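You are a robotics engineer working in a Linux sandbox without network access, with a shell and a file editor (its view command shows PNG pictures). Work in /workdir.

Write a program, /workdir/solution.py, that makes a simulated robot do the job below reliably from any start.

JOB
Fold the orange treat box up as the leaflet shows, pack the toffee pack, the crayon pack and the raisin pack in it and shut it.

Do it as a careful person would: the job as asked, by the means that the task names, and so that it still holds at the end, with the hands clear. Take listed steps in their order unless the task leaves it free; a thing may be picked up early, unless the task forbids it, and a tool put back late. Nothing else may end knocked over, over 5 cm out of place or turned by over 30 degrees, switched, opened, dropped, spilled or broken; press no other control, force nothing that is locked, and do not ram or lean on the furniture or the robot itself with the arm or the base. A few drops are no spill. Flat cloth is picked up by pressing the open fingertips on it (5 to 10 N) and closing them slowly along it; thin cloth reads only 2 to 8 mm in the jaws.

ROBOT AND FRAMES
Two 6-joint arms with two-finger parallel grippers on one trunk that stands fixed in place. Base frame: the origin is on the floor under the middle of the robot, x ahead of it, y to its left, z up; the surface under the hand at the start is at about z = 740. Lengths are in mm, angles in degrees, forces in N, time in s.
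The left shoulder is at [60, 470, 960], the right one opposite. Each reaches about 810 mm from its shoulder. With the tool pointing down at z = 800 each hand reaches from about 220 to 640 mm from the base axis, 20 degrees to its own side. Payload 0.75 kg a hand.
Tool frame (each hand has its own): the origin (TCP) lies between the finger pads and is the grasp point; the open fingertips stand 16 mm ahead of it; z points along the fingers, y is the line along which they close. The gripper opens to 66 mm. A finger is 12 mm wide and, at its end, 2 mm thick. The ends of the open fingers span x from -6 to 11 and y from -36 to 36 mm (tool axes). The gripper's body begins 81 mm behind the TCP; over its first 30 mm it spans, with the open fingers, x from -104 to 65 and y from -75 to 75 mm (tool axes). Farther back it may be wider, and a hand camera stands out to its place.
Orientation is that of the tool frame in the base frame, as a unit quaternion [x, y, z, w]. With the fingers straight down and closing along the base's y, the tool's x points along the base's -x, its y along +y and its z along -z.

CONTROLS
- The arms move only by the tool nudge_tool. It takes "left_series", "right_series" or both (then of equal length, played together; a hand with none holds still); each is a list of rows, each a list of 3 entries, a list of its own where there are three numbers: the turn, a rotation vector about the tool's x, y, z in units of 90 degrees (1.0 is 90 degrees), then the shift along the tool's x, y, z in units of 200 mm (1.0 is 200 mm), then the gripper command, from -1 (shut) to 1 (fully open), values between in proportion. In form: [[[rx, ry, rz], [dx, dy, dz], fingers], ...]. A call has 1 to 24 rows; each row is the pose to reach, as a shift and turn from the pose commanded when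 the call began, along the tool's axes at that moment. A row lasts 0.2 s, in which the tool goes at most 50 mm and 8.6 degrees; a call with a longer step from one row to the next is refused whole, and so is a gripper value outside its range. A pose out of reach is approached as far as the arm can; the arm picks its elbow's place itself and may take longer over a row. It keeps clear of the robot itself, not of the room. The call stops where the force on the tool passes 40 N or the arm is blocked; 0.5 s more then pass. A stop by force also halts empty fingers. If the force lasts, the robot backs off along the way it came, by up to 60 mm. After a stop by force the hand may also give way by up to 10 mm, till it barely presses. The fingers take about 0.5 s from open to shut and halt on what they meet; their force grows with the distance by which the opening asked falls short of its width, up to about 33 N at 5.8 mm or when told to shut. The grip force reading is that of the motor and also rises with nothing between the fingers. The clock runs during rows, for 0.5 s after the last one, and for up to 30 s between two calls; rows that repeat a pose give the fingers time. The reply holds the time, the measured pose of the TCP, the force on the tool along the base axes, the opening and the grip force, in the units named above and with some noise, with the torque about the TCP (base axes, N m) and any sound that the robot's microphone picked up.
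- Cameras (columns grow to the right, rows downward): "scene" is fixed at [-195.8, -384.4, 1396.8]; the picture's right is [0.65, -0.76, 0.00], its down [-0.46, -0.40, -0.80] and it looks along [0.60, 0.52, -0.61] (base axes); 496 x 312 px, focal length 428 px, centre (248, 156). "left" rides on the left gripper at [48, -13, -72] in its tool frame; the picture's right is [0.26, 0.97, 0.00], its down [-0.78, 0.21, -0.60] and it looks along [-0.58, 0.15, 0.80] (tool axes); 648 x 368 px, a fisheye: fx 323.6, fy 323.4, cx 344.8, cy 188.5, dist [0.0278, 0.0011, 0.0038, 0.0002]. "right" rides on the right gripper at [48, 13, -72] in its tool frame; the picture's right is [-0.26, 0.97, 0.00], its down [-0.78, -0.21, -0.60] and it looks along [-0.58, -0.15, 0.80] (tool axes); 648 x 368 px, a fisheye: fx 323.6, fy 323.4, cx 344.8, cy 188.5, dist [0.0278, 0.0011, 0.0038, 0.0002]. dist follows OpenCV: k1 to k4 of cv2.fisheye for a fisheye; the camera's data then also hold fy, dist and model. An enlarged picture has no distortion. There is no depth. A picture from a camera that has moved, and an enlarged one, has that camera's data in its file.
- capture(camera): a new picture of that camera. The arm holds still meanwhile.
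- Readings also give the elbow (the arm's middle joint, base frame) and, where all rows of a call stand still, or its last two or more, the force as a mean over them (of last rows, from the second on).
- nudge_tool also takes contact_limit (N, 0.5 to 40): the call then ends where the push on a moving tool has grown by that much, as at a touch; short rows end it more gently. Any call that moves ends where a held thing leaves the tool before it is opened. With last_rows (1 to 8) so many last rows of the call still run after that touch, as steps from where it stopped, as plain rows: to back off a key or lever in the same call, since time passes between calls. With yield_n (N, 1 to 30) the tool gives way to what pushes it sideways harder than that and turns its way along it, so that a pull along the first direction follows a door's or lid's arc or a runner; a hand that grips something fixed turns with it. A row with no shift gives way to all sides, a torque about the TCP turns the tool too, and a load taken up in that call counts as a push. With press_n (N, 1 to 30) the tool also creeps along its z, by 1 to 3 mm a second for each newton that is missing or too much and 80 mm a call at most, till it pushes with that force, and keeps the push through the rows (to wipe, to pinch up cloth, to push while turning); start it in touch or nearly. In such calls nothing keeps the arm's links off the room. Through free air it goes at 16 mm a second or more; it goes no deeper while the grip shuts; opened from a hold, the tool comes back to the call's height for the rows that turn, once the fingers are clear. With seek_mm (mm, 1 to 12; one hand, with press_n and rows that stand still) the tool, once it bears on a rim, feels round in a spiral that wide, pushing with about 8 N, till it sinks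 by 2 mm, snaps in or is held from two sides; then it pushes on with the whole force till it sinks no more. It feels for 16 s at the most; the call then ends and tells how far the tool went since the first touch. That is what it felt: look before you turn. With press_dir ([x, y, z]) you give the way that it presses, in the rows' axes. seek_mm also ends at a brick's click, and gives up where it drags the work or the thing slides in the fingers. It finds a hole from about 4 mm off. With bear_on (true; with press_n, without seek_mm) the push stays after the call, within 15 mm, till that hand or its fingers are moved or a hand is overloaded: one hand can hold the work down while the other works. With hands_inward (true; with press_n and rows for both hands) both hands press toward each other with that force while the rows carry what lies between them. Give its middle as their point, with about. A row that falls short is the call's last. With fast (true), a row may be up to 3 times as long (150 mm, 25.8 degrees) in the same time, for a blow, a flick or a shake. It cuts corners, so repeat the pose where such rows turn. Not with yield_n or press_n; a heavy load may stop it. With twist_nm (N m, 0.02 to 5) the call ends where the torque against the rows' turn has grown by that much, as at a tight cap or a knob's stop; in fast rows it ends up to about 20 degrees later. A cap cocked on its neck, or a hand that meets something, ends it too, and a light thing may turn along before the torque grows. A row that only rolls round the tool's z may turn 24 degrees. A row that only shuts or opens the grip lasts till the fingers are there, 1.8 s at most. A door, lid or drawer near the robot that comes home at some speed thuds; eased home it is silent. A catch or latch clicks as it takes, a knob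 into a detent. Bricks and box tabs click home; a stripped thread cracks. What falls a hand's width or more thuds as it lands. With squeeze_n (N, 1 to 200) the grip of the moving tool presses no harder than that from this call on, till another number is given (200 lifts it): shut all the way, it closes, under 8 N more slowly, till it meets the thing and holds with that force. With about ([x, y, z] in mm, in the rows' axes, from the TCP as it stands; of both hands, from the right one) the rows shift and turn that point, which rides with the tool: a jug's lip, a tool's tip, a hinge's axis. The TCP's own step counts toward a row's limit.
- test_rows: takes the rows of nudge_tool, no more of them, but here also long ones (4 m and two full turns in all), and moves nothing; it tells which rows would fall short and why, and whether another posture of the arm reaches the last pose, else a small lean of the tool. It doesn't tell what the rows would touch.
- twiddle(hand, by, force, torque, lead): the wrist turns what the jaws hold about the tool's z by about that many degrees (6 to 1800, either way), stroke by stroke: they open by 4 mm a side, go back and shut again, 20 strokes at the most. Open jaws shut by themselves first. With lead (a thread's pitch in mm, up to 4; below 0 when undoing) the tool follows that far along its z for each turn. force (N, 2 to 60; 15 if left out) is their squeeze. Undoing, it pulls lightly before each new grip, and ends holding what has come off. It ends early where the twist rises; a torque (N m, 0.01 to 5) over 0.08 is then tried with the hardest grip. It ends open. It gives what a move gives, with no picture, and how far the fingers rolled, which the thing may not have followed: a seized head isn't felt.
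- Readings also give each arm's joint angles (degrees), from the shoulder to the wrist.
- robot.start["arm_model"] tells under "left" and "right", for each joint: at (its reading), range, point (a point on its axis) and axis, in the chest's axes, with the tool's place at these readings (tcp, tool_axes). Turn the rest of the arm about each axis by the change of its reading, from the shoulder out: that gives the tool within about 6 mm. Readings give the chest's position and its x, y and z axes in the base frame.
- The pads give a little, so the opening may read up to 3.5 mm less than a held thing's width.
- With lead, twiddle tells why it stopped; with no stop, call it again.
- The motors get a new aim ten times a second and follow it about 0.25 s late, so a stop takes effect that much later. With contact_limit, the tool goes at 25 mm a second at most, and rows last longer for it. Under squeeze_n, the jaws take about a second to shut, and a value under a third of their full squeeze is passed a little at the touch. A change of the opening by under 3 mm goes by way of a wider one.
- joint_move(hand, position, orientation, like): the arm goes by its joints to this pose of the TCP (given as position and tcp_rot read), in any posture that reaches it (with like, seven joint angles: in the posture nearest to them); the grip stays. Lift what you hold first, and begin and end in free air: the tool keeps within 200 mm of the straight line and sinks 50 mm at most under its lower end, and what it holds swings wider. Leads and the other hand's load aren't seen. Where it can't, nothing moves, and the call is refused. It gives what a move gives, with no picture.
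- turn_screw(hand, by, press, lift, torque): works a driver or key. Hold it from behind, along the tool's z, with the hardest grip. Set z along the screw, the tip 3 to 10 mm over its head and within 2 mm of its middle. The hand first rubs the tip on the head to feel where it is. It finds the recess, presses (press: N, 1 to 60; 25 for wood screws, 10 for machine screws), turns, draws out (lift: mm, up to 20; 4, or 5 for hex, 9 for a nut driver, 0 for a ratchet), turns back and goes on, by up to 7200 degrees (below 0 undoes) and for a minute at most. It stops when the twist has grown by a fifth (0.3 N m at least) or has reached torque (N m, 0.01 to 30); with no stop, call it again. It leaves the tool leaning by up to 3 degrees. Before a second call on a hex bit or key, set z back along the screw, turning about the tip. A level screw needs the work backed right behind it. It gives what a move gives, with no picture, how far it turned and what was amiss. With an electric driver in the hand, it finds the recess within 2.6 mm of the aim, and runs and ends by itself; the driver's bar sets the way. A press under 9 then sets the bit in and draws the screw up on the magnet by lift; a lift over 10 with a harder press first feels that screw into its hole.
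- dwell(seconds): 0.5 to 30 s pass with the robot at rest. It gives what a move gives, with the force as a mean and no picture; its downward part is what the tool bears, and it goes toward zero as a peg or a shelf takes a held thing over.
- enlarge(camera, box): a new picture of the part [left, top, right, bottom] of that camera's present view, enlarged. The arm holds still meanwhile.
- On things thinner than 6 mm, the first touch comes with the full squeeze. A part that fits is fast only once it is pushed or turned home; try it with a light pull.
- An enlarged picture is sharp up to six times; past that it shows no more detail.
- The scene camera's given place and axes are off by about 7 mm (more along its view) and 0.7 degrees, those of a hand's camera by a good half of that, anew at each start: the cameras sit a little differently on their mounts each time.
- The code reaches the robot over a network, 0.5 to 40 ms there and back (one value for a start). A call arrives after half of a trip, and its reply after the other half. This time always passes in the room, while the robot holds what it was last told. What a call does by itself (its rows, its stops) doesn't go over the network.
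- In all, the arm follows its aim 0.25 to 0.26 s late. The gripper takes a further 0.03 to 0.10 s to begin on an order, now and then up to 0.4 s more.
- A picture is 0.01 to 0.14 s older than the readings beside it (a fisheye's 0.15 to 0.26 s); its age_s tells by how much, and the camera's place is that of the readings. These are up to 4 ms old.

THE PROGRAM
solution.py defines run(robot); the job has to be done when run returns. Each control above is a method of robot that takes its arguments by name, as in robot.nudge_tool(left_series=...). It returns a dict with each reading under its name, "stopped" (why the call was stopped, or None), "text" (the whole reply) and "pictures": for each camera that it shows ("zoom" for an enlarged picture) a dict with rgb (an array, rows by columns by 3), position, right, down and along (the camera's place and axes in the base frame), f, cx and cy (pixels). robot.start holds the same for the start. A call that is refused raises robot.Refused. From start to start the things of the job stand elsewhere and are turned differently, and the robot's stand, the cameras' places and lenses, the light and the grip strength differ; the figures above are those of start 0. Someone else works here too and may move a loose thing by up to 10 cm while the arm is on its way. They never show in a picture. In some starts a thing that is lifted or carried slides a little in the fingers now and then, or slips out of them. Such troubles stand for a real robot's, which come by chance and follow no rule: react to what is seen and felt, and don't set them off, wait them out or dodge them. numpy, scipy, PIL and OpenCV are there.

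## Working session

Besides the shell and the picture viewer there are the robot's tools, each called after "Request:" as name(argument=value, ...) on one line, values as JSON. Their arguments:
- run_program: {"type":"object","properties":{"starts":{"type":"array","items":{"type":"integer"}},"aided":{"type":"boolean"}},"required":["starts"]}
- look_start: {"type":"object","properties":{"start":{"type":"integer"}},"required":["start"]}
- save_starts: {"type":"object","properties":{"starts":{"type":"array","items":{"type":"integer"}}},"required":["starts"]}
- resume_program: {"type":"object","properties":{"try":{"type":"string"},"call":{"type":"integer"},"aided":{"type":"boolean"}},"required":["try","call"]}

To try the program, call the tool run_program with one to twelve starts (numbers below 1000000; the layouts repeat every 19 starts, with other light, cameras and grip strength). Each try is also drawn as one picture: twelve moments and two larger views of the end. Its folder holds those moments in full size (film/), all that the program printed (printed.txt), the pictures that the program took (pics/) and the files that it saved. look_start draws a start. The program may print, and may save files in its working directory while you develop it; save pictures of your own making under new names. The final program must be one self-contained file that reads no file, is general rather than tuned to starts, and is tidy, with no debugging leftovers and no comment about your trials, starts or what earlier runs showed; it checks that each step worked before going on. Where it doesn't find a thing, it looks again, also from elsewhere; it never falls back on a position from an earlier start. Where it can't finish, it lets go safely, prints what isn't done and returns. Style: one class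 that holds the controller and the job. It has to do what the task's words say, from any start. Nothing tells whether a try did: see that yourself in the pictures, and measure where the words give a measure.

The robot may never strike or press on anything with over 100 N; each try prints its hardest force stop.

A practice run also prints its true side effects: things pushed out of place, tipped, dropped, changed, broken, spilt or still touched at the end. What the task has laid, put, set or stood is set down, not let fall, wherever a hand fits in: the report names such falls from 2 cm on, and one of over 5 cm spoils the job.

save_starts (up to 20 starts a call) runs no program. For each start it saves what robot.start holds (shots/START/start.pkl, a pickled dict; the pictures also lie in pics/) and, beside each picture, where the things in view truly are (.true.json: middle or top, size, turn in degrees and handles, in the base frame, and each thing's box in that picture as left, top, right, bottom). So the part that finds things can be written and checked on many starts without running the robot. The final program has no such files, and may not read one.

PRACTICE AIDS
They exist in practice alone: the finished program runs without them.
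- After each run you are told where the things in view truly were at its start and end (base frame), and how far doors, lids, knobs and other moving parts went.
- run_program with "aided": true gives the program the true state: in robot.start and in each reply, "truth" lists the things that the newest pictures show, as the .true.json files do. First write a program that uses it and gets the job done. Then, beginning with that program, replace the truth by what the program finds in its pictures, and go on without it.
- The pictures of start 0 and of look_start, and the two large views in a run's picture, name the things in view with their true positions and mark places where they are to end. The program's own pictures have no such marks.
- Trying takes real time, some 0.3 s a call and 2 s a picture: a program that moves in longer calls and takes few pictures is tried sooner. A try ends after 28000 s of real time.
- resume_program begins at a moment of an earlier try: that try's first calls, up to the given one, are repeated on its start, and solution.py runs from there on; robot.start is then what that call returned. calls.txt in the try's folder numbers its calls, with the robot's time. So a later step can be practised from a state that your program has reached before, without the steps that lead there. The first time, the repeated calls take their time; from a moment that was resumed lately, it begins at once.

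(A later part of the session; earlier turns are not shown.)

```bash
cd /workdir; cat dev.py
```

```text
import pickle, os, copy
np.set_printoptions(precision=1, suppress=True, linewidth=200)
SHORT={'front wall':'F','back wall':'B','lid':'LID','tuck flap':'TK','left front ear':'lfe','right front ear':'rfe','left back ear':'lbe','right back ear':'rbe','left outer wall':'lo','left wall top':'lt','left inner wall':'li','right outer wall':'ro','right wall top':'rt','right inner wall':'ri','left lid wing':'lw','right lid wing':'rw'}
class Spy:
    def __init__(s, robot): s.r=robot; s.n=0; s.start=robot.start; s.Refused=robot.Refused; s.truth=robot.start.get('truth'); s.T={}; s.note(robot.start)
    def note(s,r):
        if r.get('truth'):
            s.truth=r['truth']
            for t in r['truth']: s.T[t['name']]=t
    def __getattr__(s,k):
        f=getattr(s.r,k)
        def g(**kw):
            r=f(**kw); s.n+=1; s.note(r)
            odd=[l for l in r['text'].split('\n') if not l.startswith(('t:','left_','right_','chest','taken','left joints allow','right joints allow','truth'))]
            if odd and k!='enlarge': print('   !',s.n,' | '.join(odd)[:200])
            return r
        return g
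class Dev(BoxPacker):
    def __init__(s, robot, state=None):
        spy=Spy(robot)
        if state:
            d=pickle.load(open(state,'rb')); spy.n=d.pop('n'); s.__dict__.update(d); s.robot=spy
            for a in s.arms.values(): a.__dict__.setdefault('extra',np.zeros(6))
            if type(robot).__name__=='Mock': robot.sync(s)
        else: super().__init__(spy)
    def mark(s,name):
        d={k:v for k,v in s.__dict__.items() if k!='robot'}; d['n']=s.robot.n; d.setdefault('scene',s.robot.start.get('pictures',{}).get('scene'))
        pickle.dump(d,open(name+'.pkl','wb')); print('MARK',name,'call',s.robot.n,'t',s.reply['t'])
    def true_box(s):
        b=s.robot.T['orange treat box']; s.origin=np.array([b['centre'][0],b['centre'][1],TABLE]); s.axes=turn(UP,b['yaw']+90)
    def cal5(s):
        s.arms['left'].offset=np.radians([-2.65,-0.68,0.64,6.6,0.58,-1.16]); s.arms['right'].offset=np.radians([.18,-.16,.23,.32,-.86,-2.93])
        s.arms['left'].mount=np.array([6.22,.09,-1.58,.003,-.005,0]); s.arms['right'].mount=np.array([-4.84,-4.71,9.6,.003,.002,0])
    def say(s,tag='',hands=HANDS):
        o='%d %s'%(s.robot.n,tag)
        for h in hands:
            p=s.to_box(s.pose(h)[0]); o+=' %s%s e%s'%(h[0].upper(),p,p-s.to_box(s.pose(h,True)[0]))
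        T={t['name']:t for t in s.robot.truth or []}
        b=T.get('orange treat box')
        if b: o+=' box%s %.0f t%s'%(s.to_box(b['centre']).round(),b['yaw']+90-np.degrees(np.arctan2(s.axes[1,0],s.axes[0,0])),b['tilt'])
        o+=' '+' '.join('%s=%.0f'%(v,T['orange treat box '+k]['now']) for k,v in SHORT.items() if 'orange treat box '+k in T and abs(T['orange treat box '+k]['now'])>2.5)
        for k,nm,e in (('back wall','back ear',1),('front wall','front ear',-1),('lid','lid wing',1)):
            if 'orange treat box '+k in T: continue
            for sd,sg in (('left',1),('right',-1)):
                t=T.get('orange treat box %s %s'%(sd,nm))
                if t:
                    a=np.array(t['axis'])@s.axes*sg*e; v=np.degrees(np.arctan2(a[2],a[0]*e))
                    if abs(v)>1.5: o+=' %s~%.0f'%(SHORT[k],v)
                    break
        print(o)
    def shot(s,r=150,at=(30,0,30)):
        p=getattr(s,'scene',None) or s.robot.start['pictures']['scene']
        s.scene=p; d=s.to_base(at)-p['position']; z=d@p['along']; u=p['cx']+p['f']*(d@p['right'])/z; v=p['cy']+p['f']*(d@p['down'])/z; w=p['f']*r/z
        s.robot.enlarge(camera='scene',box=[int(max(0,u-w*1.4)),int(max(0,v-w*.88)),int(min(496,u+w*1.4)),int(min(312,v+w*.88))])
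    def probe(s,h,tip,frame,n=24):
        a=s.arms[h]; p0,r0=forward(a,a.sent)[:2]; p=np.array(tip,float)-frame@TIP
        if type(s.robot.r).__name__=='Mock': return
        rows=[[(rotvec(r0.T@frame)*k/n/(np.pi/2)).tolist(),(r0.T@(p-p0)*k/n/200).tolist(),1] for k in range(1,n+1)]
        print('probe from',p0+r0@TIP,'to',tip,s.robot.r.test_rows(**{h+'_series':rows})['text'][:170].replace('\n',' ')); s.robot.n+=1
def fin(p,R,w=66):
    y=R[:,1]*np.sign(R[2,1]); return np.array(p,float)+y*w/2
MOCK=lambda c: type(c.robot.r).__name__=='Mock'
def pin(a,out,facing,tilt,w,g=None):
    R=attitude(facing,tilt,out); d=heading(out)*np.cos(np.radians(tilt))+UP*np.sin(np.radians(tilt))
    return (np.array(a,float)+d*w/2,R,w if g is None else g)
def rep(c,t,h): c.say(t+' F%s w%.1f'%(np.round(c.reply[h+'_wrist_force']).astype(int),c.reply[h+'_grip_width']),[h])
def pinch(c,h,xy,out,facing,push=12,sq=8,top=45):
    a=lambda z:(xy[0],xy[1],z); G=lambda *r,**k:c.go(**k,**{h:list(r)})
    G(pin(a(60),out,facing,-2.6,66),pin(a(10),out,facing,-2.6,66),step=30,exact=True)
    G(pin(a(3),out,facing,-2.6,66),step=3,hold=1); G(pin(a(3),out,facing,-2.6,60),step=3,hold=1)
    c.arms[h].push=-push*UP*(not MOCK(c)); G(pin(a(3.5),out,facing,-2.6,60),step=3)
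    c.options=dict(squeeze_n=sq); G(pin(a(3.5),out,facing,-2.6,57,40),step=6,hold=1); rep(c,'squeeze',h)
    G(*[pin(a(3.5+t/25),out,facing,t,57.5-t*t/420,36) for t in np.linspace(0,top,10)],step=12); rep(c,'tilted',h)
    c.arms[h].push=np.zeros(3); w=57.5-top*top/420
    G(pin(a(9),out,facing,top,w,36),pin(a(12),out,facing,top,66,66),step=6,hold=1)
    G(pin(a(60),out,facing,top*.6,66,66),step=20); rep(c,'away',h)
def arc(hinge,out,r,deg,off=0):
    a=np.radians(deg); u=heading(out)*np.cos(a)+UP*np.sin(a); n=heading(out)*np.sin(a)-UP*np.cos(a)
    return np.array(hinge,float)+u*r+n*off
def drag(c,h,goal,th,at=(0,20),force=10):
    G=lambda *r,**k:c.go(**k,**{h:list(r)}); A=attitude(0)
    G(((*at,60),A,66),((*at,10),),step=30,exact=True); G(((*at,4),),step=3,hold=1)
    c.arms[h].push=-force*UP*(not MOCK(c)); G(((*at,3),),step=3); rep(c,"pressed",h)
    p=c.to_box(c.pose(h)[0]); p[2]=3
    c.origin=np.array([*goal,TABLE]); c.axes=turn(UP,th)
    G((p,A),step=6,hold=1); rep(c,'dragged',h)
    c.arms[h].push=np.zeros(3); G((p+[0,0,4],),(p+[0,0,50],),step=10); rep(c,'up',h)
    if not MOCK(c): c.true_box()
def hold(c,h,xy,A,force=12,via=(),w=66):
    G=lambda *r,**k:c.go(**k,**{h:list(r)})
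    G(*via,((*xy,70),A,w),((*xy,11),),step=30,exact=True); G(((*xy,4),),step=3,hold=1); c.press(h,force)
def unhold(c,h,up=70):
    p=c.to_box(c.pose(h)[0]); c.go(step=15,**{h:[(p+[0,0,6],),(p+[0,0,up],)]})
def wallpath(P,out,lo,hi,r=37):
    return [(arc(P,out,48,a)-[0,0,12] if a<=70 else arc(P,out,r,a,3),) for a in list(np.arange(lo,hi,8))+[hi]]
def pinch2(c,h,edge,out,facing,push=15,sq=10,top=40):
    xy=np.array(edge)-heading(out)[:2]*61.5
    a=lambda z:(xy[0],xy[1],z); G=lambda *r,**k:c.go(**k,**{h:list(r)})
    G(pin(a(60),out,facing,-2.6,66),pin(a(10),out,facing,-2.6,66),step=30,exact=True)
    G(pin(a(3),out,facing,-2.6,66),step=3,hold=1); G(pin(a(3),out,facing,-2.6,57),step=2,hold=1); rep(c,'closed',h)
    c.arms[h].push=-push*UP*(not MOCK(c)); G(pin(a(3.5),out,facing,-2.6,57),step=3)
    c.options=dict(squeeze_n=sq); G(pin(a(3.5),out,facing,-2.6,55,40),step=6,hold=1); rep(c,'squeeze',h)
    w0=55 if MOCK(c) else c.reply[h+'_grip_width']
    G(*[pin(a(3.5+t/25),out,facing,t,w0-t*t/450,40) for t in np.linspace(0,top,10)],step=12,hold=3); rep(c,'tilted',h)
    c.arms[h].push=np.zeros(3); w=w0-top*top/450
    G(pin(a(8),out,facing,top,w,40),pin(a(10),out,facing,top,66,66),step=6,hold=1)
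    G(pin(a(60),out,facing,top*.6,66,66),step=20); rep(c,'away',h)
def fork(e,sg,phi,L=48,az=0,s0=25,u0=29,back=12,up=1):
    """tip point and frame for holding the ear of wall e on side sg."""
    p=np.radians(phi); Lr=np.radians(L); a=np.radians(az)
    h=np.array([e*np.cos(p),0,np.sin(p)]); n=np.array([-e*np.sin(p),0,np.cos(p)]); Y=np.array([0,sg,0.])
    d=(-Y*np.cos(a)+np.array([np.sin(a),0,0]))*np.sin(Lr)-UP*np.cos(Lr); b=np.arctan((d@n)/(d@Y))
    u=Y*np.cos(b)+n*np.sin(b); m=-Y*np.sin(b)+n*np.cos(b)
    x=np.cross(m,d)
    if x@h*up>0: x,m=-x,-m
    return np.array([e*51.5,sg*80,1.5])+s0*h+u0*u+d*back, np.c_[x,m,d]
def crank(c,e,top=170,h='left',dwell=0):
    fk=lambda a:fork(e,1,a,np.interp(a,(0,60,120,170),(45,38,38,45)),np.interp(a,(60,140),(0,-14*(e<0))),up=-1)
    p,A=fk(0)
    if e<0: c.go(step=30,left=[((20,130,130),)])
    c.go(step=30,left=[((p[0],125,100),A,16),((p[0],134,50),)])
    c.go(step=20,exact=True,left=[((p[0],134,16),)])
    c.go(step=4,hold=1,left=[(p+[0,17,3],),(p+[0,2,4],)]); rep(c,'in',h)
    c.options=dict(squeeze_n=200); c.go(step=5,hold=2,left=[(p+[0,0,2],A,0)]); rep(c,'grip',h)
    for lo,hi in ((10,60),(70,120),(130,top)):
        c.go(step=14,hold=1,left=[fk(a) for a in np.arange(lo,hi+1,5)]); rep(c,'to %d'%hi,h)
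    if dwell: c.take_reply(c.robot.dwell(seconds=dwell)); rep(c,'dwelt',h)
    c.go(step=14,hold=1,left=[fk(a) for a in range(140,79,-10)])
    p,A=fk(80); c.go(step=10,hold=3,left=[(p,A,30)])
    c.go(step=15,left=[(p+[0,4,10],),(p+[12*(e>0),22,70],),(p+[18*(e>0),28,110],)]); rep(c,'off',h)
def ang(c,k,d):
    t=c.robot.T.get('orange treat box '+{v:k for k,v in SHORT.items()}[k]); return d if MOCK(c) or not t else t['now']
def ear(c,e,sg,phi,top=170,r=33,s=11):
    h=HANDS[sg<0]; G=lambda *r,**k:c.go(**k,**{h:list(r)})
    A=attitude(*{(1,1):(178,44,-56),(-1,1):(167,41,-104),(1,-1):(-21,28,32),(-1,-1):(-38,24,94)}[e,sg])
    p=np.radians(phi); hh=np.array([e*np.cos(p),0,np.sin(p)]); n=np.array([-e*np.sin(p),0,np.cos(p)]); Y=np.array([0,sg,0.])
    def P(a,more=0):
        a=np.radians(a); u=Y*np.cos(a)+n*np.sin(a); o=Y*np.sin(a)-n*np.cos(a)
        q=np.array([e*51.5,sg*80,1.5])+s*hh+r*u+o*(1.5+5.5*abs(o@A[:,0])+2*abs(o@A[:,1])+more); q[2]=max(q[2],16); return q
    q=P(0,26); c.travel(h,(e*30,sg*155,110),A,0); G((q*[1,0,0]+[0,sg*160,50],),(q*[1,0,0]+[0,sg*145,20],),step=30,exact=True)
    G((q,),step=15)
    for lo,hi in ((0,90),(100,140),(150,top)):
        G(*[(P(a),) for a in range(lo,hi+1,10)],step=8,hold=1); rep(c,'ear %d'%hi,h)
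    G(*[(P(a),) for a in range(160,59,-20)],step=12); G((P(60)+[0,sg*25,50],),(P(60)+[0,sg*30,100],),step=20); rep(c,'off',h)

def roll1(c,sg,edge=16):
    h=HANDS[sg<0]; G=lambda *r,**k:c.go(**k,**{h:list(r)}); A=attitude(0,30,0); Y=np.array([0,sg,0.]); w=60
    def B(y,z): return (np.array([0,sg*(y-w/2),z]),A,w)
    c.travel(h,(0,sg*150,110),A,w)
    ze=1.5+51.5*np.sin(np.radians(edge)); G(B(200,50),B(200,max(ze-8,7)),step=20,exact=True)
    a0=np.degrees(np.arctan2(ze-1.5,106))
    def E(a,over): a=np.radians(a); return B(83.2+106*np.cos(a)-over,1.5+106*np.sin(a)-8)
    G(E(a0,0),E(a0,8),step=4,hold=1); rep(c,'touch',h)
    for lo,hi in ((12,30),(36,60),(66,90)):
        G(*[E(a,8-a/12) for a in range(lo,hi+1,6)],step=12,hold=1); rep(c,'lift %d'%hi,h)
def inner(sg,a1,a2,r,off=0):
    return on_panel({'left outer':a1,'left top':a2/2,'left inner':a2/2},'left inner',(0,139+r,-off))*[1,sg,1]
def roll2(c,sg):
    h=HANDS[sg<0]; G=lambda *r,**k:c.go(**k,**{h:list(r)}); Y=np.array([0,sg,0.]); w=60
    G(*[(inner(sg,90,a,np.interp(a,(0,90),(42,36)))-Y*(w/2+1)+UP*2.6*a/90,None,w) for a in range(10,91,10)],step=8,hold=1); rep(c,'over',h)
    p=inner(sg,90,90,36)+UP*2.6
    G(*[(p-Y*(v/2+1),None,v) for v in (45,30,15,0)],(p,None,0),step=8,hold=1); rep(c,'shut',h)
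    def S(a,r=34,b=86):
        p=inner(sg,90,a,r)+UP*2.6; ya=p[1]*sg+(1 if a<150 else 0); return (np.array([0,sg*(ya+b)/2,p[2]]),None,b-ya)
    G(*[(p+Y*v/2,None,v) for v in (12,24,36,48)],step=8,hold=1); rep(c,'open',h)
    for lo,hi in ((100,130),(140,160),(170,180)):
        G(*[S(a,b=np.interp(a,(90,120),(92,86))) for a in range(lo,hi+1,10)],step=6,hold=1); rep(c,'roll %d'%hi,h)
    G((S(180)[0],None,0),hold=3); rep(c,'squeezed',h)
    G((S(180)[0],None,40),hold=3); rep(c,'let go',h)
    G((S(180)[0]+[-40,0,70],),step=15); rep(c,'off',h)
def roll3(c,sg):
    h=HANDS[sg<0]; G=lambda *r,**k:c.go(**k,**{h:list(r)})
    def S(ya,z,yb=None):
        yb=ya+46 if yb is None else yb; return (np.array([0,sg*(ya+yb)/2,z+2.6]),None,yb-ya)
    G(S(0,82,60),step=10); G(S(30,105,90),S(90,115),S(170,105),step=20,hold=1); rep(c,'back',h)
    G(S(180,50),step=20); G(S(140,54),S(100,66),S(72,76),S(54,70,102),step=8,hold=1); rep(c,'up',h)
    G(S(46,58,100),S(44,42,98),step=6,hold=1); rep(c,'over',h)
    G(S(48,35,90),S(54,29,87),step=6,hold=1); rep(c,'roll',h)
    G(S(62,24,86),step=6,hold=1); rep(c,'roll',h)
    G(S(73,21,86),step=5,hold=1); rep(c,'roll',h)
    p=S(75,21,85)[0]
    G((p,None,0),hold=3); rep(c,'squeezed',h); c.mark('squeezed')
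    G((p,None,40),hold=3); rep(c,'let go',h)
def wallin(c,e,top=88):
    h='left'; G=lambda *r,**k:c.go(**k,**{h:list(r)})
    A=attitude(170,42,-100); c.travel(h,(e*60,160,110),A,0)
    x=lambda a:e*(51.5+36/np.tan(np.radians(a))+7.5)
    G(((e*(120 if e>0 else 92),150,60),),((e*(120 if e>0 else 92),90,40),),step=25)
    G(((x(60),62,36),),((x(top),62,36),),step=8,hold=1); rep(c,'wall in',h)
    G(((e*80,75,40),),((e*(115 if e>0 else 85),130,70),),((e*(115 if e>0 else 85),160,110),),step=20); rep(c,'off',h)
def roll4(c,sg):
    h=HANDS[sg<0]; G=lambda *r,**k:c.go(**k,**{h:list(r)}); Y=np.array([0,sg,0.])
    def Bp(y,z): return (np.array([0,sg*(y-30),z+2.6]),None,60)
    G(Bp(70,88),Bp(56,74),Bp(50,58),step=8,hold=1); rep(c,'over',h)
    G(Bp(56,74),Bp(75,90),Bp(110,112),step=12)
    def S(ya,z,yb=None):
        yb=ya+46 if yb is None else yb; return (np.array([0,sg*(ya+yb)/2,z+2.6]),None,yb-ya)
    G(S(80,118),S(160,112),step=20,hold=1); rep(c,'back',h)
    G(S(165,66),step=20); G(S(128,76),S(100,86),S(74,86),step=8,hold=1); rep(c,'up',h)
    G(S(60,74,108),S(54,58,104),step=6,hold=1); rep(c,'over',h)
    G(S(53,42,100),step=6,hold=1); rep(c,'roll',h)
    G(S(56,31,92),step=6,hold=1); rep(c,'roll',h)
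    G(S(64,23,87),step=6,hold=1); rep(c,'roll',h)
    G(S(73,21,86),step=5,hold=1); rep(c,'roll',h)
    p=S(75,21,85)[0]
    G((p,None,0),hold=3); rep(c,'squeezed',h); c.mark('squeezed')
    G((p,None,40),hold=3); rep(c,'let go',h)
def wallin2(c,e,sg,top=88):
    h=HANDS[sg<0]; G=lambda *r,**k:c.go(**k,**{h:list(r)})
    if e>0:
        c.travel(h,(80,sg*165,130),attitude(0,38,-sg*85),0); x=lambda a:51.5+95/np.tan(np.radians(a))+7.5
        G(((125,sg*150,100),),((125,sg*88,90),),step=25); G(((x(top),sg*88,95),),step=10,hold=1); rep(c,'wall in',h)
        G(((100,sg*100,95),),((100,sg*150,120),),step=20)
    else:
        c.travel(h,(-70,sg*110,110),attitude(0,20,-sg*70),0); x=lambda a:-(51.5+36/np.tan(np.radians(a))+7.5)
        G(((-92,sg*70,70),),((-92,sg*62,36),),step=25); G(((x(top),sg*62,36),),step=8,hold=1); rep(c,'wall in',h)
        G(((-85,sg*62,40),),((-85,sg*90,110),),step=20)
    rep(c,'off',h)
def lift(c,sg):
    h=HANDS[sg<0]; G=lambda *r,**k:c.go(**k,**{h:list(r)}); A=attitude(0,30,0); w=60
    def B(y,z): return (np.array([0,sg*(y-w/2),z]),A,w)
    c.travel(h,(0,sg*150,110),A,w)
    A=attitude(0,30,0); A=turn((1,0,0),-sg*6)@A
    B=lambda y,z:(np.array([0,sg*y,z])+A[:,1]*np.sign(A[1,1])*(-sg*w/2),A,w)
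    G(B(198,50),B(198,10),step=20,exact=True); G(B(198,3.5),step=3,hold=1); rep(c,'down',h)
    G(B(190,3.5),B(180,3.5),step=3,hold=1); rep(c,'touch',h)
    def E(a,over): a=np.radians(a); return B(83.2+107*np.cos(a)-over,max(3.5,1.5+107*np.sin(a)-min(8,a*40)))
< truncated lines 230-274 >
... A=attitude(0,30,0)
    B=lambda y,z:(np.array([0,sg*(y-w/2),z+2.6]),A,w)
    G(B(200,60),B(200,6),step=20,exact=True); G(B(181,6),step=4,hold=1); rep(c,'touch',h)
    def E(a,over,below): a=np.radians(a); return B(83.2+105*np.cos(a)-over,1.5+105*np.sin(a)-below)
    for lo,hi in ((12,30),(33,60),(63,90)):
        G(*[E(a,np.interp(a,(12,40,90),(7,10,2)),np.interp(a,(12,40,90),(15,15,22))) for a in range(lo,hi+1,3)],step=12,hold=1); rep(c,'lift %d'%hi,h)

def roll7(c,sg):
    h=HANDS[sg<0]; G=lambda *r,**k:c.go(**k,**{h:list(r)}); o=HANDS[sg>0]
    def S(ya,z,yb=None):
        yb=ya+46 if yb is None else yb; return (np.array([0,sg*(ya+yb)/2,z+2.6]),attitude(0,30,0),yb-ya)
    G(S(165,100),S(165,62),step=20); G(S(135,70),S(105,80),S(76,80),step=8)
    G(S(56,68,108),S(46,54,104),step=6,hold=1); rep(c,'over',h)
    G(S(46,38,104),S(52,27,100),step=6,hold=1); rep(c,'roll',h); c.mark('half')
    G(S(58,22,88),step=6,hold=1); rep(c,'roll',h); rep(c,'other',o)
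    p=S(75,19,85)[0]
    G((p,None,0),step=20,hold=4); rep(c,'squeezed',h); rep(c,'other',o); c.mark('squeezed')
    G((p,None,40),step=20,hold=3); rep(c,'let go',h)
def roll8(c,sg):
    h=HANDS[sg<0]; G=lambda *r,**k:c.go(**k,**{h:list(r)}); o=HANDS[sg>0]
    def S(ya,z,yb=None):
        yb=ya+46 if yb is None else yb; return (np.array([0,sg*(ya+yb)/2,z+2.6]),attitude(0,30,0),yb-ya)
    G(S(165,100),S(165,54),step=20); G(S(135,56),S(110,68),S(88,73),S(72,70),step=8,hold=1); rep(c,'up',h)
    G(S(62,60),S(58,50),step=6,hold=1); rep(c,'over',h)
    G(S(58,38,104),step=6,hold=1); rep(c,'roll',h)
    G(S(59,26,100),step=6,hold=1); rep(c,'roll',h); c.mark('half')
    G(S(61,20,88),step=6,hold=1); rep(c,'roll',h)
    p=S(75,17,85)[0]
    G((p,None,0),step=20,hold=4); rep(c,'squeezed',h); c.mark('squeezed')
    G((p,None,40),step=20,hold=3); rep(c,'let go',h)
def lift1(c,sg):
    h=HANDS[sg<0]; G=lambda *r,**k:c.go(**k,**{h:list(r)}); A=attitude(0,30,0); w=60
    c.travel(h,(0,sg*150,110),A,w)
    A=turn((1,0,0),-sg*6)@A
    B=lambda y,z:(np.array([0,sg*y,z])+A[:,1]*np.sign(A[1,1])*(-sg*w/2),A,w)
    G(B(198,50),B(198,10),step=20,exact=True); G(B(198,3.5),step=3,hold=1)
    G(B(190,3.5),B(180,3.5),step=3,hold=1); rep(c,'touch',h)
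    def E(a,over): a=np.radians(a); return B(83.2+107*np.cos(a)-over,max(3.5,1.5+107*np.sin(a)-min(8,a*40)))
    G(*[E(a,10+a/5) for a in range(3,31,3)],step=12,hold=1); rep(c,'lift',h)
    G(B(205,50),step=12,hold=1); rep(c,'back',h)
def side(c,sg,mk='',leave=None):
    h=HANDS[sg<0]; G=lambda *r,**k:c.go(**k,**{h:list(r)}); A0=attitude(0,30,0)
    def S(ya,z,w=0,tilt=0):
        lean=np.interp(tilt,(10,18),(30,0)); A=turn((1,0,0),-sg*tilt)@attitude(0,lean,0); return (np.array([0,sg*ya,z+5.2*np.sin(np.radians(lean))])+A[:,1]*np.sign(A[1,1])*sg*w/2,A,w)
    c.travel(h,(0,sg*170,110),S(0,0,0,18)[1],0)
    G(S(200,50,0,18),S(200,8,0,18),step=20,exact=True); G(S(200,1,0,18),step=3,hold=1)
    G(S(192,1,0,18),S(182,1,0,18),step=3,hold=1); rep(c,'touch',h)
    def E(a,over,below,*k): a=np.radians(a); return S(85.2+107*np.cos(a)-over,1.5+107*np.sin(a)-below,*k)
    G(*[E(a,10+a/5,min(10,a*.9),0,18) for a in range(3,31,3)],step=12,hold=1); rep(c,'lift',h)
    G(S(205,45,0,18),S(203,5,0,18),step=12,hold=1); rep(c,'back',h)
    G(S(183,5,0,18),step=4,hold=1); rep(c,'touch',h)
    for lo,hi in ((12,30),(33,60),(63,87)):
        G(*[E(a,np.interp(a,(12,40,90),(9,12,4)),np.interp(a,(12,40,90),(16,17,24)),np.interp(a,(60,87),(0,46)),np.interp(a,(30,60,87),(18,15,10))) for a in range(lo,hi+1,3)],step=12,hold=1); rep(c,'lift %d'%hi,h)
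    c.mark(mk+'up'); side2(c,sg,mk,leave)
def side2(c,sg,mk='',leave=None):
    h=HANDS[sg<0]; G=lambda *r,**k:c.go(**k,**{h:list(r)}); A0=attitude(0,30,0)
    def S(ya,z,w=0,tilt=0):
        lean=np.interp(tilt,(10,18),(30,0)); A=turn((1,0,0),-sg*tilt)@attitude(0,lean,0); return (np.array([0,sg*ya,z+5.2*np.sin(np.radians(lean))])+A[:,1]*np.sign(A[1,1])*sg*w/2,A,w)
    G(S(72,72,46,10),S(62,60,46,10),S(58,50,46,10),step=6,hold=1); rep(c,'over',h)
    G(S(58,36,42,10),step=6,hold=1); rep(c,'roll',h)
    if leave: leave(); rep(c,'left alone',h)
    G(S(59,26,36),step=6,hold=1); rep(c,'roll',h)
    G(S(60,11,30),step=6,hold=1); rep(c,'roll',h)
    G((S(75,11,10)[0],None,0),step=20,hold=5); rep(c,'squeezed',h)
    c.options=dict(squeeze_n=20); c.arms[h].push=-15*UP*(not MOCK(c)); G((S(75,5,10)[0],None,0),step=3,hold=3); rep(c,'down',h); c.arms[h].push=0*UP
    G((S(75,14,10)[0],None,0),step=10); c.options=dict(squeeze_n=200); G((S(75,14,10)[0],None,30),step=20,hold=2); rep(c,'let go',h)
    G((S(75,90,10)[0],),step=15); c.mark(mk+'rolled')
def wingpose(sg,th,lam,up=1,psi=-6,l=62,u0=27,tilt=0,back=84):
    p=np.radians(psi); t=np.radians(th); L=np.radians(lam); b=np.radians(back)
    h=np.array([-np.sin(p),0,np.cos(p)]); n=np.array([-np.cos(p),0,-np.sin(p)]); Y=np.array([0,sg,0.])
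    u=Y*np.cos(t)+n*np.sin(t); d=-(h*np.cos(L)+u*np.sin(L)); x=up*(h*np.sin(L)-u*np.cos(L))
    A=np.c_[x,np.cross(d,x),d]
    return np.array([51.5+49*np.cos(b),sg*72,1.5+49*np.sin(b)])+l*h+u0*u, turn(u,sg*tilt)@A
def tuckpose(sg,th,lam,up=-1,psi=-6,y=52,u0=22,back=84):
    p=np.radians(psi); t=np.radians(th); L=np.radians(lam); b=np.radians(back)
    h=np.array([-np.sin(p),0,np.cos(p)]); n=np.array([-np.cos(p),0,-np.sin(p)]); Y=np.array([0,sg,0.])
    u=h*np.cos(t)+n*np.sin(t); d=-(Y*np.cos(L)+u*np.sin(L)); x=up*(Y*np.sin(L)-u*np.cos(L))
    return np.array([51.5+49*np.cos(b),0,1.5+49*np.sin(b)])+100*h+y*Y+u0*u, np.c_[x,np.cross(d,x),d]
def holdwall(c,sg,push=8,x=0):
    h=HANDS[sg<0]; G=lambda *r,**k:c.go(**k,**{h:list(r)}); A=attitude(0,30,0)
    c.travel(h,(x-20,sg*85,110),A,28); G(((x-8,sg*80,70),),step=20,exact=True); G(((x,sg*80,28),),step=10)
    c.options=dict(squeeze_n=20); G(((x,sg*80,28),None,0),hold=3); c.arms[h].push=-push*UP*(not MOCK(c)); G(((x,sg*80,28),None,0)); rep(c,'holding',h)
def letwall(c,sg):
    h=HANDS[sg<0]; G=lambda *r,**k:c.go(**k,**{h:list(r)})
    c.arms[h].push=0*UP; p=c.to_box(c.pose(h)[0]); G((p,None,0)); c.options=dict(squeeze_n=200); G((p,None,26),step=20,hold=2); G((p+[-15,0,45],),(p+[-20,sg*50,90],),step=15)
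def pack(c,name,y,tilt):
    h='right'; G=lambda *r,**k:c.go(**k,**{h:list(r)}); t=c.robot.T[name]; p=c.to_box(t['centre']); p[2]=9; w=t['size'][0]
    A=c.axes.T@attitude(t['yaw']+90,28,t['yaw']+90)
    c.travel(h,(-20,-215,110),attitude(0,28,0),60); c.travel(h,(p[0],min(p[1],-215),100),A,60); G((p+[0,0,45],),(p+[0,0,25],),step=20,exact=True); G((p,),step=6,hold=1)
    c.options=dict(squeeze_n=15); G((p,None,0),hold=3); rep(c,'gripped',h)
    G((p+[0,0,30],),((p[0],min(p[1],-215),90),),step=15); A=attitude(0,28,0); G(((-20,-200,105),A),((-15,y/2,105),A),step=20); A=turn((1,0,0),tilt)@A
    q=np.array([4,y,12+w/2*abs(np.sin(np.radians(tilt)))]); G((q-A[:,2]*55+[12,0,0],A),step=15,exact=True); G((q,),step=6,hold=1); rep(c,'set',h)
    c.options=dict(squeeze_n=200); G((q,None,w+6),step=20,hold=2); G((q-A[:,2]*55+[12,0,0],),((-20,y/3,105),attitude(0,28,0)),step=15); rep(c,'off',h)
    t=c.robot.T[name]; print(name,c.to_box(t['centre']),t['yaw'],t['tilt'])
def tuck(c,top=100):
    h='left'; G=lambda *r,**k:c.go(**k,**{h:list(r)}); T=lambda a:tuckpose(1,a,np.interp(a,(0,60),(30,18)))
    p,A=T(0); c.travel(h,p-A[:,2]*60+[0,0,20],A,30); G((p-A[:,2]*45,),step=20,exact=True); G((p,),step=8,hold=1)
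    G((p,None,0),hold=3); rep(c,'gripped',h)
    G(*[T(a) for a in range(5,top+1,5)],step=14,hold=3); rep(c,'rolled',h)
    G(*[T(a) for a in range(top-10,49,-10)],step=14); p,A=T(50); G((p,A,26),step=30,hold=2); G((p-A[:,2]*50,),step=15); rep(c,'off',h)
def wing(c,sg,top=110,keep=False):
    h=HANDS[sg<0]; G=lambda *r,**k:c.go(**k,**{h:list(r)}); T=lambda a:wingpose(sg,a,np.interp(a,(0,35,70,100),(15,15,30,45)),-1)
    p,A=T(0); c.travel(h,p-A[:,2]*70+[0,sg*10,10],A,30); G((p-A[:,2]*45,),step=20,exact=True); G((p,),step=8,hold=1)
    G((p,None,0),hold=3); rep(c,'gripped',h)
    G(*[T(a) for a in range(5,top+1,5)],step=14,hold=3); rep(c,'rolled',h)
    if keep: return G(*[T(a) for a in range(top-5,94,-5)],step=14)
    G(*[T(a) for a in range(top-10,54,-10)],step=14); p,A=T(55); G((p,A,26),step=30,hold=2); G((p-A[:,2]*50+[0,sg*10,0],),step=15); rep(c,'off',h)
def holdfront(c,sg,push=8):
    h=HANDS[sg<0]; G=lambda *r,**k:c.go(**k,**{h:list(r)}); A=attitude(sg*90,42,-sg*90); p=np.array([-55,sg*22,34])
    c.travel(h,p+[0,sg*50,75],A,30); G((p+[0,sg*20,35],),step=20,exact=True); G((p,),step=10)
    c.options=dict(squeeze_n=200); G((p,None,0),hold=3); c.arms[h].push=-push*UP*(not MOCK(c)); G((p,None,0)); rep(c,'holding',h)
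def letfront(c,sg):
    h=HANDS[sg<0]; G=lambda *r,**k:c.go(**k,**{h:list(r)})
    c.arms[h].push=0*UP; p=c.to_box(c.pose(h)[0]); G((p,None,0)); G((p,None,26),step=20,hold=2); G((p+[0,sg*20,40],),(p+[0,sg*90,80],),step=15)

def lidframe(phi,back=84):
    p=np.radians(phi); b=np.radians(back)
    return np.array([51.5+49*np.cos(b),0,1.5+49*np.sin(b)]),np.array([-np.sin(p),0,np.cos(p)]),np.array([-np.cos(p),0,-np.sin(p)])
def wingtip(sg,th,phi,off=0,l=66,u0=30):
    H,h,n=lidframe(phi); t=np.radians(th); Y=np.array([0,sg,0.]); o=Y*np.sin(t)-n*np.cos(t)
    return H+72*Y+l*h+u0*(Y*np.cos(t)+n*np.sin(t))+o*(3+5*abs(o[0])+off)
def both(c,t): c.say(t+' F%s%s'%(np.round(c.reply['left_wrist_force']).astype(int),np.round(c.reply['right_wrist_force']).astype(int)))
def swing(c):
    S={'left':1,'right':-1}
    for h,sg in S.items(): c.travel(h,wingtip(sg,60,-6,50)+[0,0,20],attitude(0,45,-sg*90),0)
    def GO(L,**k): c.go(**{h:[(wingtip(sg,*a),) for a in L] for h,sg in S.items()},**k)
    def push(f,phi,d=0):
        H,hh,n=lidframe(phi)
        for h,sg in S.items(): c.arms[h].push=c.axes@(np.array([0,-sg*f,0])+d*(n-hh*.7))*(not MOCK(c))
    GO([(60,-6,12)],step=15,exact=True)
    push(1,0); GO([(60,-6,0)],step=5); push(2.5,0); GO([(75,-6)],step=5); push(4,0); GO([(95,-6)],step=5,hold=1); both(c,'in')
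    c.insist(HANDS); both(c,'insisted')
    for lo,hi in ((0,10),(15,25),(30,40),(45,55)):
        push(4,hi,1.5); GO([(95,p) for p in range(lo,hi+1,5)],step=5,hold=1); both(c,'phi %d'%hi); c.insist(HANDS,1); both(c,'  ins')
    for h in S: c.arms[h].push=0*UP; c.arms[h].extra=np.zeros(6)
    GO([(90,55,15)],step=10); GO([(90,50,50)],step=15,hold=1); both(c,'off')
def clear(o,A): return 1.5+5.5*abs(o@A[:,0])+2*abs(o@A[:,1])
def wt(sg,th,A,phi=-6,l=58,u0=30,off=0):
    H,h,n=lidframe(phi); t=np.radians(th); Y=np.array([0,sg,0.]); o=Y*np.sin(t)-n*np.cos(t)
    return H+72*Y+l*h+u0*(Y*np.cos(t)+n*np.sin(t))+o*(clear(o,A)+off)
def wingpush(c,sg,top=175):
    h=HANDS[sg<0]; G=lambda *r,**k:c.go(**k,**{h:list(r)})
    def T(a,off=0):
        s=np.clip((a-40)/130,0,1); A=attitude(sg*(10+10*s),62,-sg*(100-26*s)); return wt(sg,a,A,off=off),A
    p,A=T(0,16); c.travel(h,p+[0,sg*50,25],A,0); G((p,),step=20,exact=True)
    for lo,hi in ((0,40),(50,90),(100,140),(150,top)):
        G(*[T(a) for a in list(range(lo,hi,10))+[hi]],step=8,hold=1); rep(c,'wing %d'%hi,h)
    c.insist([h],2); rep(c,'insisted',h); c.arms[h].extra=np.zeros(6)
    G(*[T(a) for a in range(160,69,-15)],step=12); G((T(70)[0]+[0,sg*60,30],),step=20); rep(c,'off',h)
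def lidtip(phi,A,y,l=82,off=0):
    H,h,n=lidframe(phi); return H+[0,y,0]+l*h-n*(clear(n,A)+off)
def tucktip(phi,th,A,y,u0=22,off=0):
    H,h,n=lidframe(phi); t=np.radians(th); o=h*np.sin(t)-n*np.cos(t)
    return H+[0,y,0]+100*h+u0*(h*np.cos(t)+n*np.sin(t))+o*(clear(o,A)+off)

def swing2(c,sg,end=56):
    h,o=HANDS[sg<0],HANDS[sg>0]; B=attitude(0,50,sg*90)
    c.travel(o,wt(-sg,60,B,off=12)+[0,-sg*50,25],B,0); c.go(step=15,exact=True,**{o:[(wt(-sg,60,B,off=12),)]})
    c.options=dict(squeeze_n=14); c.arms[h].push=-4*UP*(not MOCK(c))
    def GO(L,**k): c.go(**{h:[wingpose(sg,95,np.interp(p,(-6,56),(42,10)),-1,psi=p) for t,p in L],o:[(wt(-sg,t,B,p,l=62,u0=28),) for t,p in L]},**k)
    GO([(t,-6) for t in (60,75,90,100)],step=8,hold=1); both(c,'in'); c.insist([o],1); both(c,'insisted')
    for lo,hi in ((0,10),(15,25),(30,40),(44,end)):
        GO([(100,p) for p in list(range(lo,hi,4))+[hi]],step=8,hold=1); both(c,'phi %d'%hi)
    c.arms[o].extra=np.zeros(6); c.arms[h].push=0*UP; c.mark('down')
    p=wt(-sg,100,B,end,l=62,u0=28); A=attitude(0,35,sg*90); L=lambda **k:(lidtip(end,A,-sg*35,**k),A)
    c.go(step=15,exact=True,**{o:[(p+[0,-sg*25,8],),(p+[0,-sg*30,60],),L(off=20)]}); c.go(step=5,hold=1,**{o:[L(off=-1)]}); both(c,'on lid')
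    p,A=wingpose(sg,92,10,-1,psi=end); c.options=dict(squeeze_n=200); c.go(step=20,hold=2,**{h:[(p,A,12)]}); both(c,'open')
    c.go(step=10,hold=1,**{h:[(p+[-40,0,3],),(p+[-42,sg*45,6],),(p+[-40,sg*60,50],attitude(0,52,0),0)]}); both(c,'off')
def shut(c):
    A=attitude(0,35,-90); B=attitude(0,52,8); L=lambda p,**k:(lidtip(p,A,35,**k),A); R=lambda p,t,**k:(tucktip(p,t,B,-15,**k),B)
    c.go(step=20,exact=True,right=[(R(56,25,off=25)[0]+[-10,-70,0],B,0),R(56,25,off=15,u0=28)])
    for lo,hi in ((30,60),(70,90),(100,112)):
        c.go(step=8,hold=1,right=[R(56,t,u0=27) for t in list(range(lo,hi,10))+[hi]]); both(c,'tuck %d'%hi)
    c.insist(['right'],2); both(c,'insisted'); c.mark('tucked')
    for lo,hi in ((58,61),(64,70),(73,79)):
        c.go(step=8,hold=1,left=[L(p) for p in range(lo,hi+1,3)],right=[R(p,112,u0=np.interp(p,(56,64,79),(27,24,8))) for p in range(lo,hi+1,3)]); both(c,'phi %d'%hi)
    c.arms['right'].extra=np.zeros(6); c.go(step=12,hold=1,right=[((-75,-15,75),),((-75,-70,110),)]); both(c,'away')
    c.go(step=8,hold=1,left=[L(p) for p in range(82,94,3)]); both(c,'home'); c.press('left',10); both(c,'pressed'); c.mark('home')
    c.go(step=10,hold=3,left=[L(90,off=8),L(90,off=60)]); both(c,'off'); c.take_reply(c.robot.dwell(seconds=10)); both(c,'later')
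def ridge(phi,th,sa=30,sb=24,y=0,gap=0,face=90):
    H,h,n=lidframe(phi,87); t=np.radians(th); u=h*np.cos(t)+n*np.sin(t); o=h*np.sin(t)-n*np.cos(t)
    a=H+(100-sa)*h-1.5*n; b=H+100*h+sb*u+1.5*o; d=unit(a-b); a=a+d*gap; b=b-d*gap
    return (a+b)/2+[0,y,0],turn((0,1,0),np.degrees(np.arctan2(-d[2],d[0])))@attitude(face),np.linalg.norm(a-b)
def shut2(c,h='left',phi0=45,top=110):
    G=lambda *r,**k:c.go(**k,**{h:list(r)})
    p,A,w=ridge(phi0,40,gap=3); c.travel(h,p+[0,0,50],A,w); G((p+[0,0,15],),step=20,exact=True)
    G(ridge(phi0+3,45),step=5,hold=1); rep(c,'on',h)
    for f,t in ((52,60),(54,80),(56,95),(58,top)):
        G(ridge(f,t),step=5,hold=1); rep(c,'fold %d %d'%(f,t),h)
    c.mark('tucked')
    for f in (64,70,76):
        G(ridge(f,top-(f-58)/3),step=5,hold=1); rep(c,'down %d'%f,h)
    A=turn((0,1,0),-38)@attitude(90); d=A[:,1]*np.sign(A[0,1])
    def P(f,off=0):
        H,hh,n=lidframe(f,87); return (H+72*hh-(1.5+off)*n-d*30,A,60)
    G(P(76),step=6,hold=1); rep(c,'opened',h)
    G(P(84),P(92),step=5,hold=1); rep(c,'home',h); G(P(92,-5),step=5,hold=3); rep(c,'pressed',h); c.mark('home')
    G(P(90,5),P(90,70),step=10,hold=3); rep(c,'off',h); c.take_reply(c.robot.dwell(seconds=10)); rep(c,'later',h)
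```

```bash
cd /workdir; cat mock.py b; for f in e23 e28 e29 e30 e31 e34 e36; do echo "== $f"; cat ex/$f.py; done
```

```text
import sys,pickle,json,runpy,os,copy,numpy as np
from scipy.spatial.transform import Rotation as Rot
GAP=float(os.environ.get('GAP',20))
class Mock:
    class Refused(Exception): pass
    def __init__(s,G,n,state=None):
        s.G=G; s.start=pickle.load(open(f'/workdir/shots/{n}/start.pkl','rb')); T={}
        for c in ['scene','left','right']:
            for t in json.load(open(f'/workdir/shots/{n}/pics/000_{c}.true.json'))['things']: T[t['name']]=t
        s.start['truth']=list(T.values()); s.t=0; s.calls=0; s.pics=0
        s.arms={h:G['make_arm'](s.start,h) for h in('left','right')}; s.q={h:a.rest.copy() for h,a in s.arms.items()}; s.c=copy.deepcopy(s.q); s.w={h:66 for h in s.q}
        s.qlog=[]; s.off={h:np.zeros(6) for h in s.q}
    def sync(s,dev):
        for h,a in dev.arms.items(): s.q[h]=a.read.copy(); s.c[h]=a.sent.copy(); s.off[h]=a.offset
    def nudge_tool(s,**kw):
        G=s.G
        H=[h for h in s.q if kw.get(h+'_series') is not None]; base={h:G['forward'](s.arms[h],s.c[h])[:2] for h in H}
        n=len(kw[H[0]+'_series']); assert 1<=n<=24; gaps=[]; low=plat=buck=999
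        for k in range(n):
            for h in H:
                r,d,g=kw[h+'_series'][k]; a=s.arms[h]; p0,r0=base[h]
                assert -1<=g<=1
                s.c[h]=G['inverse'](a,p0+r0@np.array(d)*200,r0@G['rot'](np.array(r)*np.pi/2),s.c[h]); s.w[h]=(g+1)*33
                s.q[h]=np.clip(s.q[h],s.c[h]+G['JOINT_LAG'][1],s.c[h]+G['JOINT_LAG'][0])
                s.qlog.append((h,s.q[h].copy()))
            for h in H:
                p,r,J,_=G['forward'](s.arms[h],s.c[h]+s.off[h]); P=G['block_points'](G['HAND_BLOCKS'])@r.T+p
                low=min(low,P[:,2].min()-740); plat=min(plat,np.maximum(P[:,0]-160,P[:,2]-830).min())
                F=J[4]+np.linspace(0,1,8)[:,None]*(J[2]-J[4]); buck=min(buck,np.maximum(430-P[:,1],P[:,2]-885).min(),np.maximum(430-F[:,1],F[:,2]-885).min()-35)
            gaps.append(G['arm_gap'](s.arms,{h:s.c[h]+s.off[h] for h in s.c},s.w))
        if min(gaps)<GAP: print('   GAP call',s.calls+1,np.round(gaps).astype(int))
        if low<-6 or plat<12 or buck<0: print('   ROOM call',s.calls+1,'table %.0f platform %.0f bucket %.0f'%(low,plat,buck))
        s.t+=n*.2+.5; s.calls+=1
        return s.reply()
    def joint_move(s,hand,position,orientation,like):
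        s.c[hand]=np.radians(np.delete(like,2)); s.q[hand]=s.c[hand].copy(); s.t+=3; s.calls+=1; return s.reply()
    def reply(s):
        o=dict(stopped=None,text='t: 0',t=round(s.t,1),truth=s.start['truth'])
        for h,q in s.q.items():
            p,r=s.G['forward'](s.arms[h],q)[:2]
            o[h+'_position']=p; o[h+'_tcp_rot']=Rot.from_matrix(r).as_quat(); o[h+'_joint angles']=np.insert(np.degrees(q),2,0); o[h+'_wrist_force']=[0,0,0]; o[h+'_wrist_torque']=[0,0,0]; o[h+'_grip_width']=s.w[h]; o[h+'_gripper_force']=0
        return o
    def dwell(s,seconds): s.t+=seconds; return s.reply()
    def capture(s,camera): s.pics+=1; return dict(text='taken',stopped=None,pictures={camera:s.start['pictures'][camera]})
    def enlarge(s,camera,box): s.pics+=1; return dict(text='taken',stopped=None,pictures={'zoom':s.start['pictures'][camera]})
if __name__=='__main__':
    os.makedirs('/tmp/m',exist_ok=True); os.chdir('/tmp/m')
    G=runpy.run_path('/workdir/solution.py')
    m=Mock(G,int(sys.argv[1]) if len(sys.argv)>1 else 5)
    G['run'](m)
    print('mock ok t=%.0f calls=%d pics=%d'%(m.t,m.calls,m.pics))
    for h in m.q:
        Q=np.degrees([q for k,q in m.qlog if k==h])
        if len(Q): print(h,Q.min(0).round(),Q.max(0).round())
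#!/bin/bash
cd /workdir; cat src/*.py dev.py $1 > solution.py; python3 -m py_compile solution.py
== e23
def run(robot):
    c=Dev(robot); c.cal5(); c.true_box(); h='left'
    tb=(lambda:None) if MOCK(c) else c.true_box
    drag(c,h,(362,120),0,force=15)
    pinch(c,h,(70,68),90,0,12,8,38); tb()
    pinch(c,h,(-70,68),90,0,12,8,38); tb()
    c.go(step=30,left=[((60,100,110),fork(-1,1,0,45,up=-1)[1],16),((60,100,110),fork(-1,1,90,38,up=-1)[1]),((70,110,110),fork(1,1,0,45,up=-1)[1])])
    hold(c,'right',(0,-118),attitude(0,40,90),15,via=[((0,-150,150),)],w=0); tb(); c.mark('held')
    crank(c,1,dwell=10); tb(); c.mark('wall1')
    crank(c,-1,dwell=10); tb(); c.mark('walls')
    ear(c,-1,1,80,160); tb()
    ear(c,1,1,77,160); tb(); c.mark('lears')
    unhold(c,'right',60); c.go(step=30,right=[((0,-150,110),)])
    c.travel('left',(0,140,100),attitude(167,41,-104),0); hold(c,'left',(0,112),None,15,w=0); tb()
    ear(c,-1,-1,78,160); tb()
    ear(c,1,-1,72,160); tb(); c.mark('ears')
    earpress(c,-1); c.mark('pressed'); c.shot(110,(0,-40,30))
== e28
def run(robot):
    c=Dev(robot,state='/workdir/runs/049_start5/squeezed.pkl'); h='right'; sg=-1
    G=lambda *r,**k:c.go(**k,**{h:list(r)}); tb=(lambda:None) if MOCK(c) else c.true_box
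    P=lambda z:(0,-80,z)
    c.options=dict(squeeze_n=20); c.arms[h].push=-15*UP*(not MOCK(c)); G((P(12),None,0),step=3,hold=3); rep(c,'down',h)
    c.options=dict(squeeze_n=200); G((P(18),None,0),step=3,hold=2); rep(c,'holding',h)
    unhold(c,'left',60); tb(); c.mark('right')
    def leave():
        c.arms[h].push=0*UP; p=c.to_box(c.pose(h)[0]); G((p,None,0)); G((p,None,30),step=20,hold=2); G((p+[0,-3,40],),(p+[0,-60,90],),step=15)
    side(c,1,leave=leave); c.shot(110,(0,0,30))
== e29
def run(robot):
    c=Dev(robot,state='/workdir/runs/052_start5/up.pkl'); h='right'; sg=-1
    G=lambda *r,**k:c.go(**k,**{h:list(r)}); tb=(lambda:None) if MOCK(c) else c.true_box
    def leave():
        c.arms[h].push=0*UP; p=c.to_box(c.pose(h)[0]); G((p,None,0)); G((p,None,30),step=20,hold=2); G((p+[0,-3,40],),(p+[0,-60,90],),step=15)
    side2(c,1,leave=leave); c.go(step=30,left=[((0,200,150),)]); c.mark('tray'); c.shot(110,(0,0,50))
== e30
def run(robot):
    c=Dev(robot,state='/workdir/runs/053_start5/tray.pkl'); tb=(lambda:None) if MOCK(c) else c.true_box
    tb(); c.go(step=30,right=[((-30,-230,120),)])
    holdwall(c,1,0); p=c.to_box(c.pose('left')[0]); c.origin=np.array([360,30,TABLE]); c.axes=np.eye(3); c.go(step=8,hold=1,left=[((0,80,28),attitude(0,30,0))]); rep(c,'moved','left')
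    letwall(c,1); c.go(step=30,left=[((0,230,130),)]); tb(); c.mark('moved')
    pack(c,'toffee pack',42,15); tb()
    pack(c,'raisin pack',-43,-15); tb()
    pack(c,'crayon pack',0,0); tb(); c.mark('packed'); c.shot(110,(0,0,50))
    holdfront(c,-1); tb(); tuck(c); tb(); c.mark('tuck')
    wing(c,1,120); c.go(step=30,left=[((20,190,150),)]); tb(); c.mark('lwing')
    letfront(c,-1); holdfront(c,1); tb(); wing(c,-1,120); c.go(step=30,right=[((20,-190,150),)]); letfront(c,1); c.mark('wings'); c.shot(110,(0,0,50))
== e31
def run(robot):
    c=Dev(robot,state='/workdir/runs/054_start5/moved.pkl'); tb=(lambda:None) if MOCK(c) else c.true_box
    pack(c,'toffee pack',42,15); tb()
    pack(c,'raisin pack',-43,-15); tb()
    pack(c,'crayon pack',0,0); tb(); c.mark('packed'); c.shot(110,(0,0,50))
    holdfront(c,-1); tb(); tuck(c); tb(); c.mark('tuck')
    wing(c,1,120); c.go(step=30,left=[((20,190,150),)]); tb(); c.mark('lwing')
    letfront(c,-1); holdfront(c,1); tb(); wing(c,-1,120); c.go(step=30,right=[((20,-190,150),)]); letfront(c,1); c.mark('wings'); c.shot(110,(0,0,50))
== e34
def run(robot):
    c=Dev(robot,state='/workdir/runs/055_start5/lwing.pkl'); tb=(lambda:None) if MOCK(c) else c.true_box
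    letfront(c,-1); holdfront(c,1); tb(); wing(c,-1,110,True); letfront(c,1); tb(); c.mark('grip')
    swing2(c,-1); c.mark('swung'); c.shot(110,(0,0,50))
== e36
def run(robot):
    c=Dev(robot,state='/workdir/runs/058_start5/grip.pkl'); tb=(lambda:None) if MOCK(c) else c.true_box
    swing2(c,-1); c.mark('handed'); shut(c); c.shot(110,(0,0,50))
```

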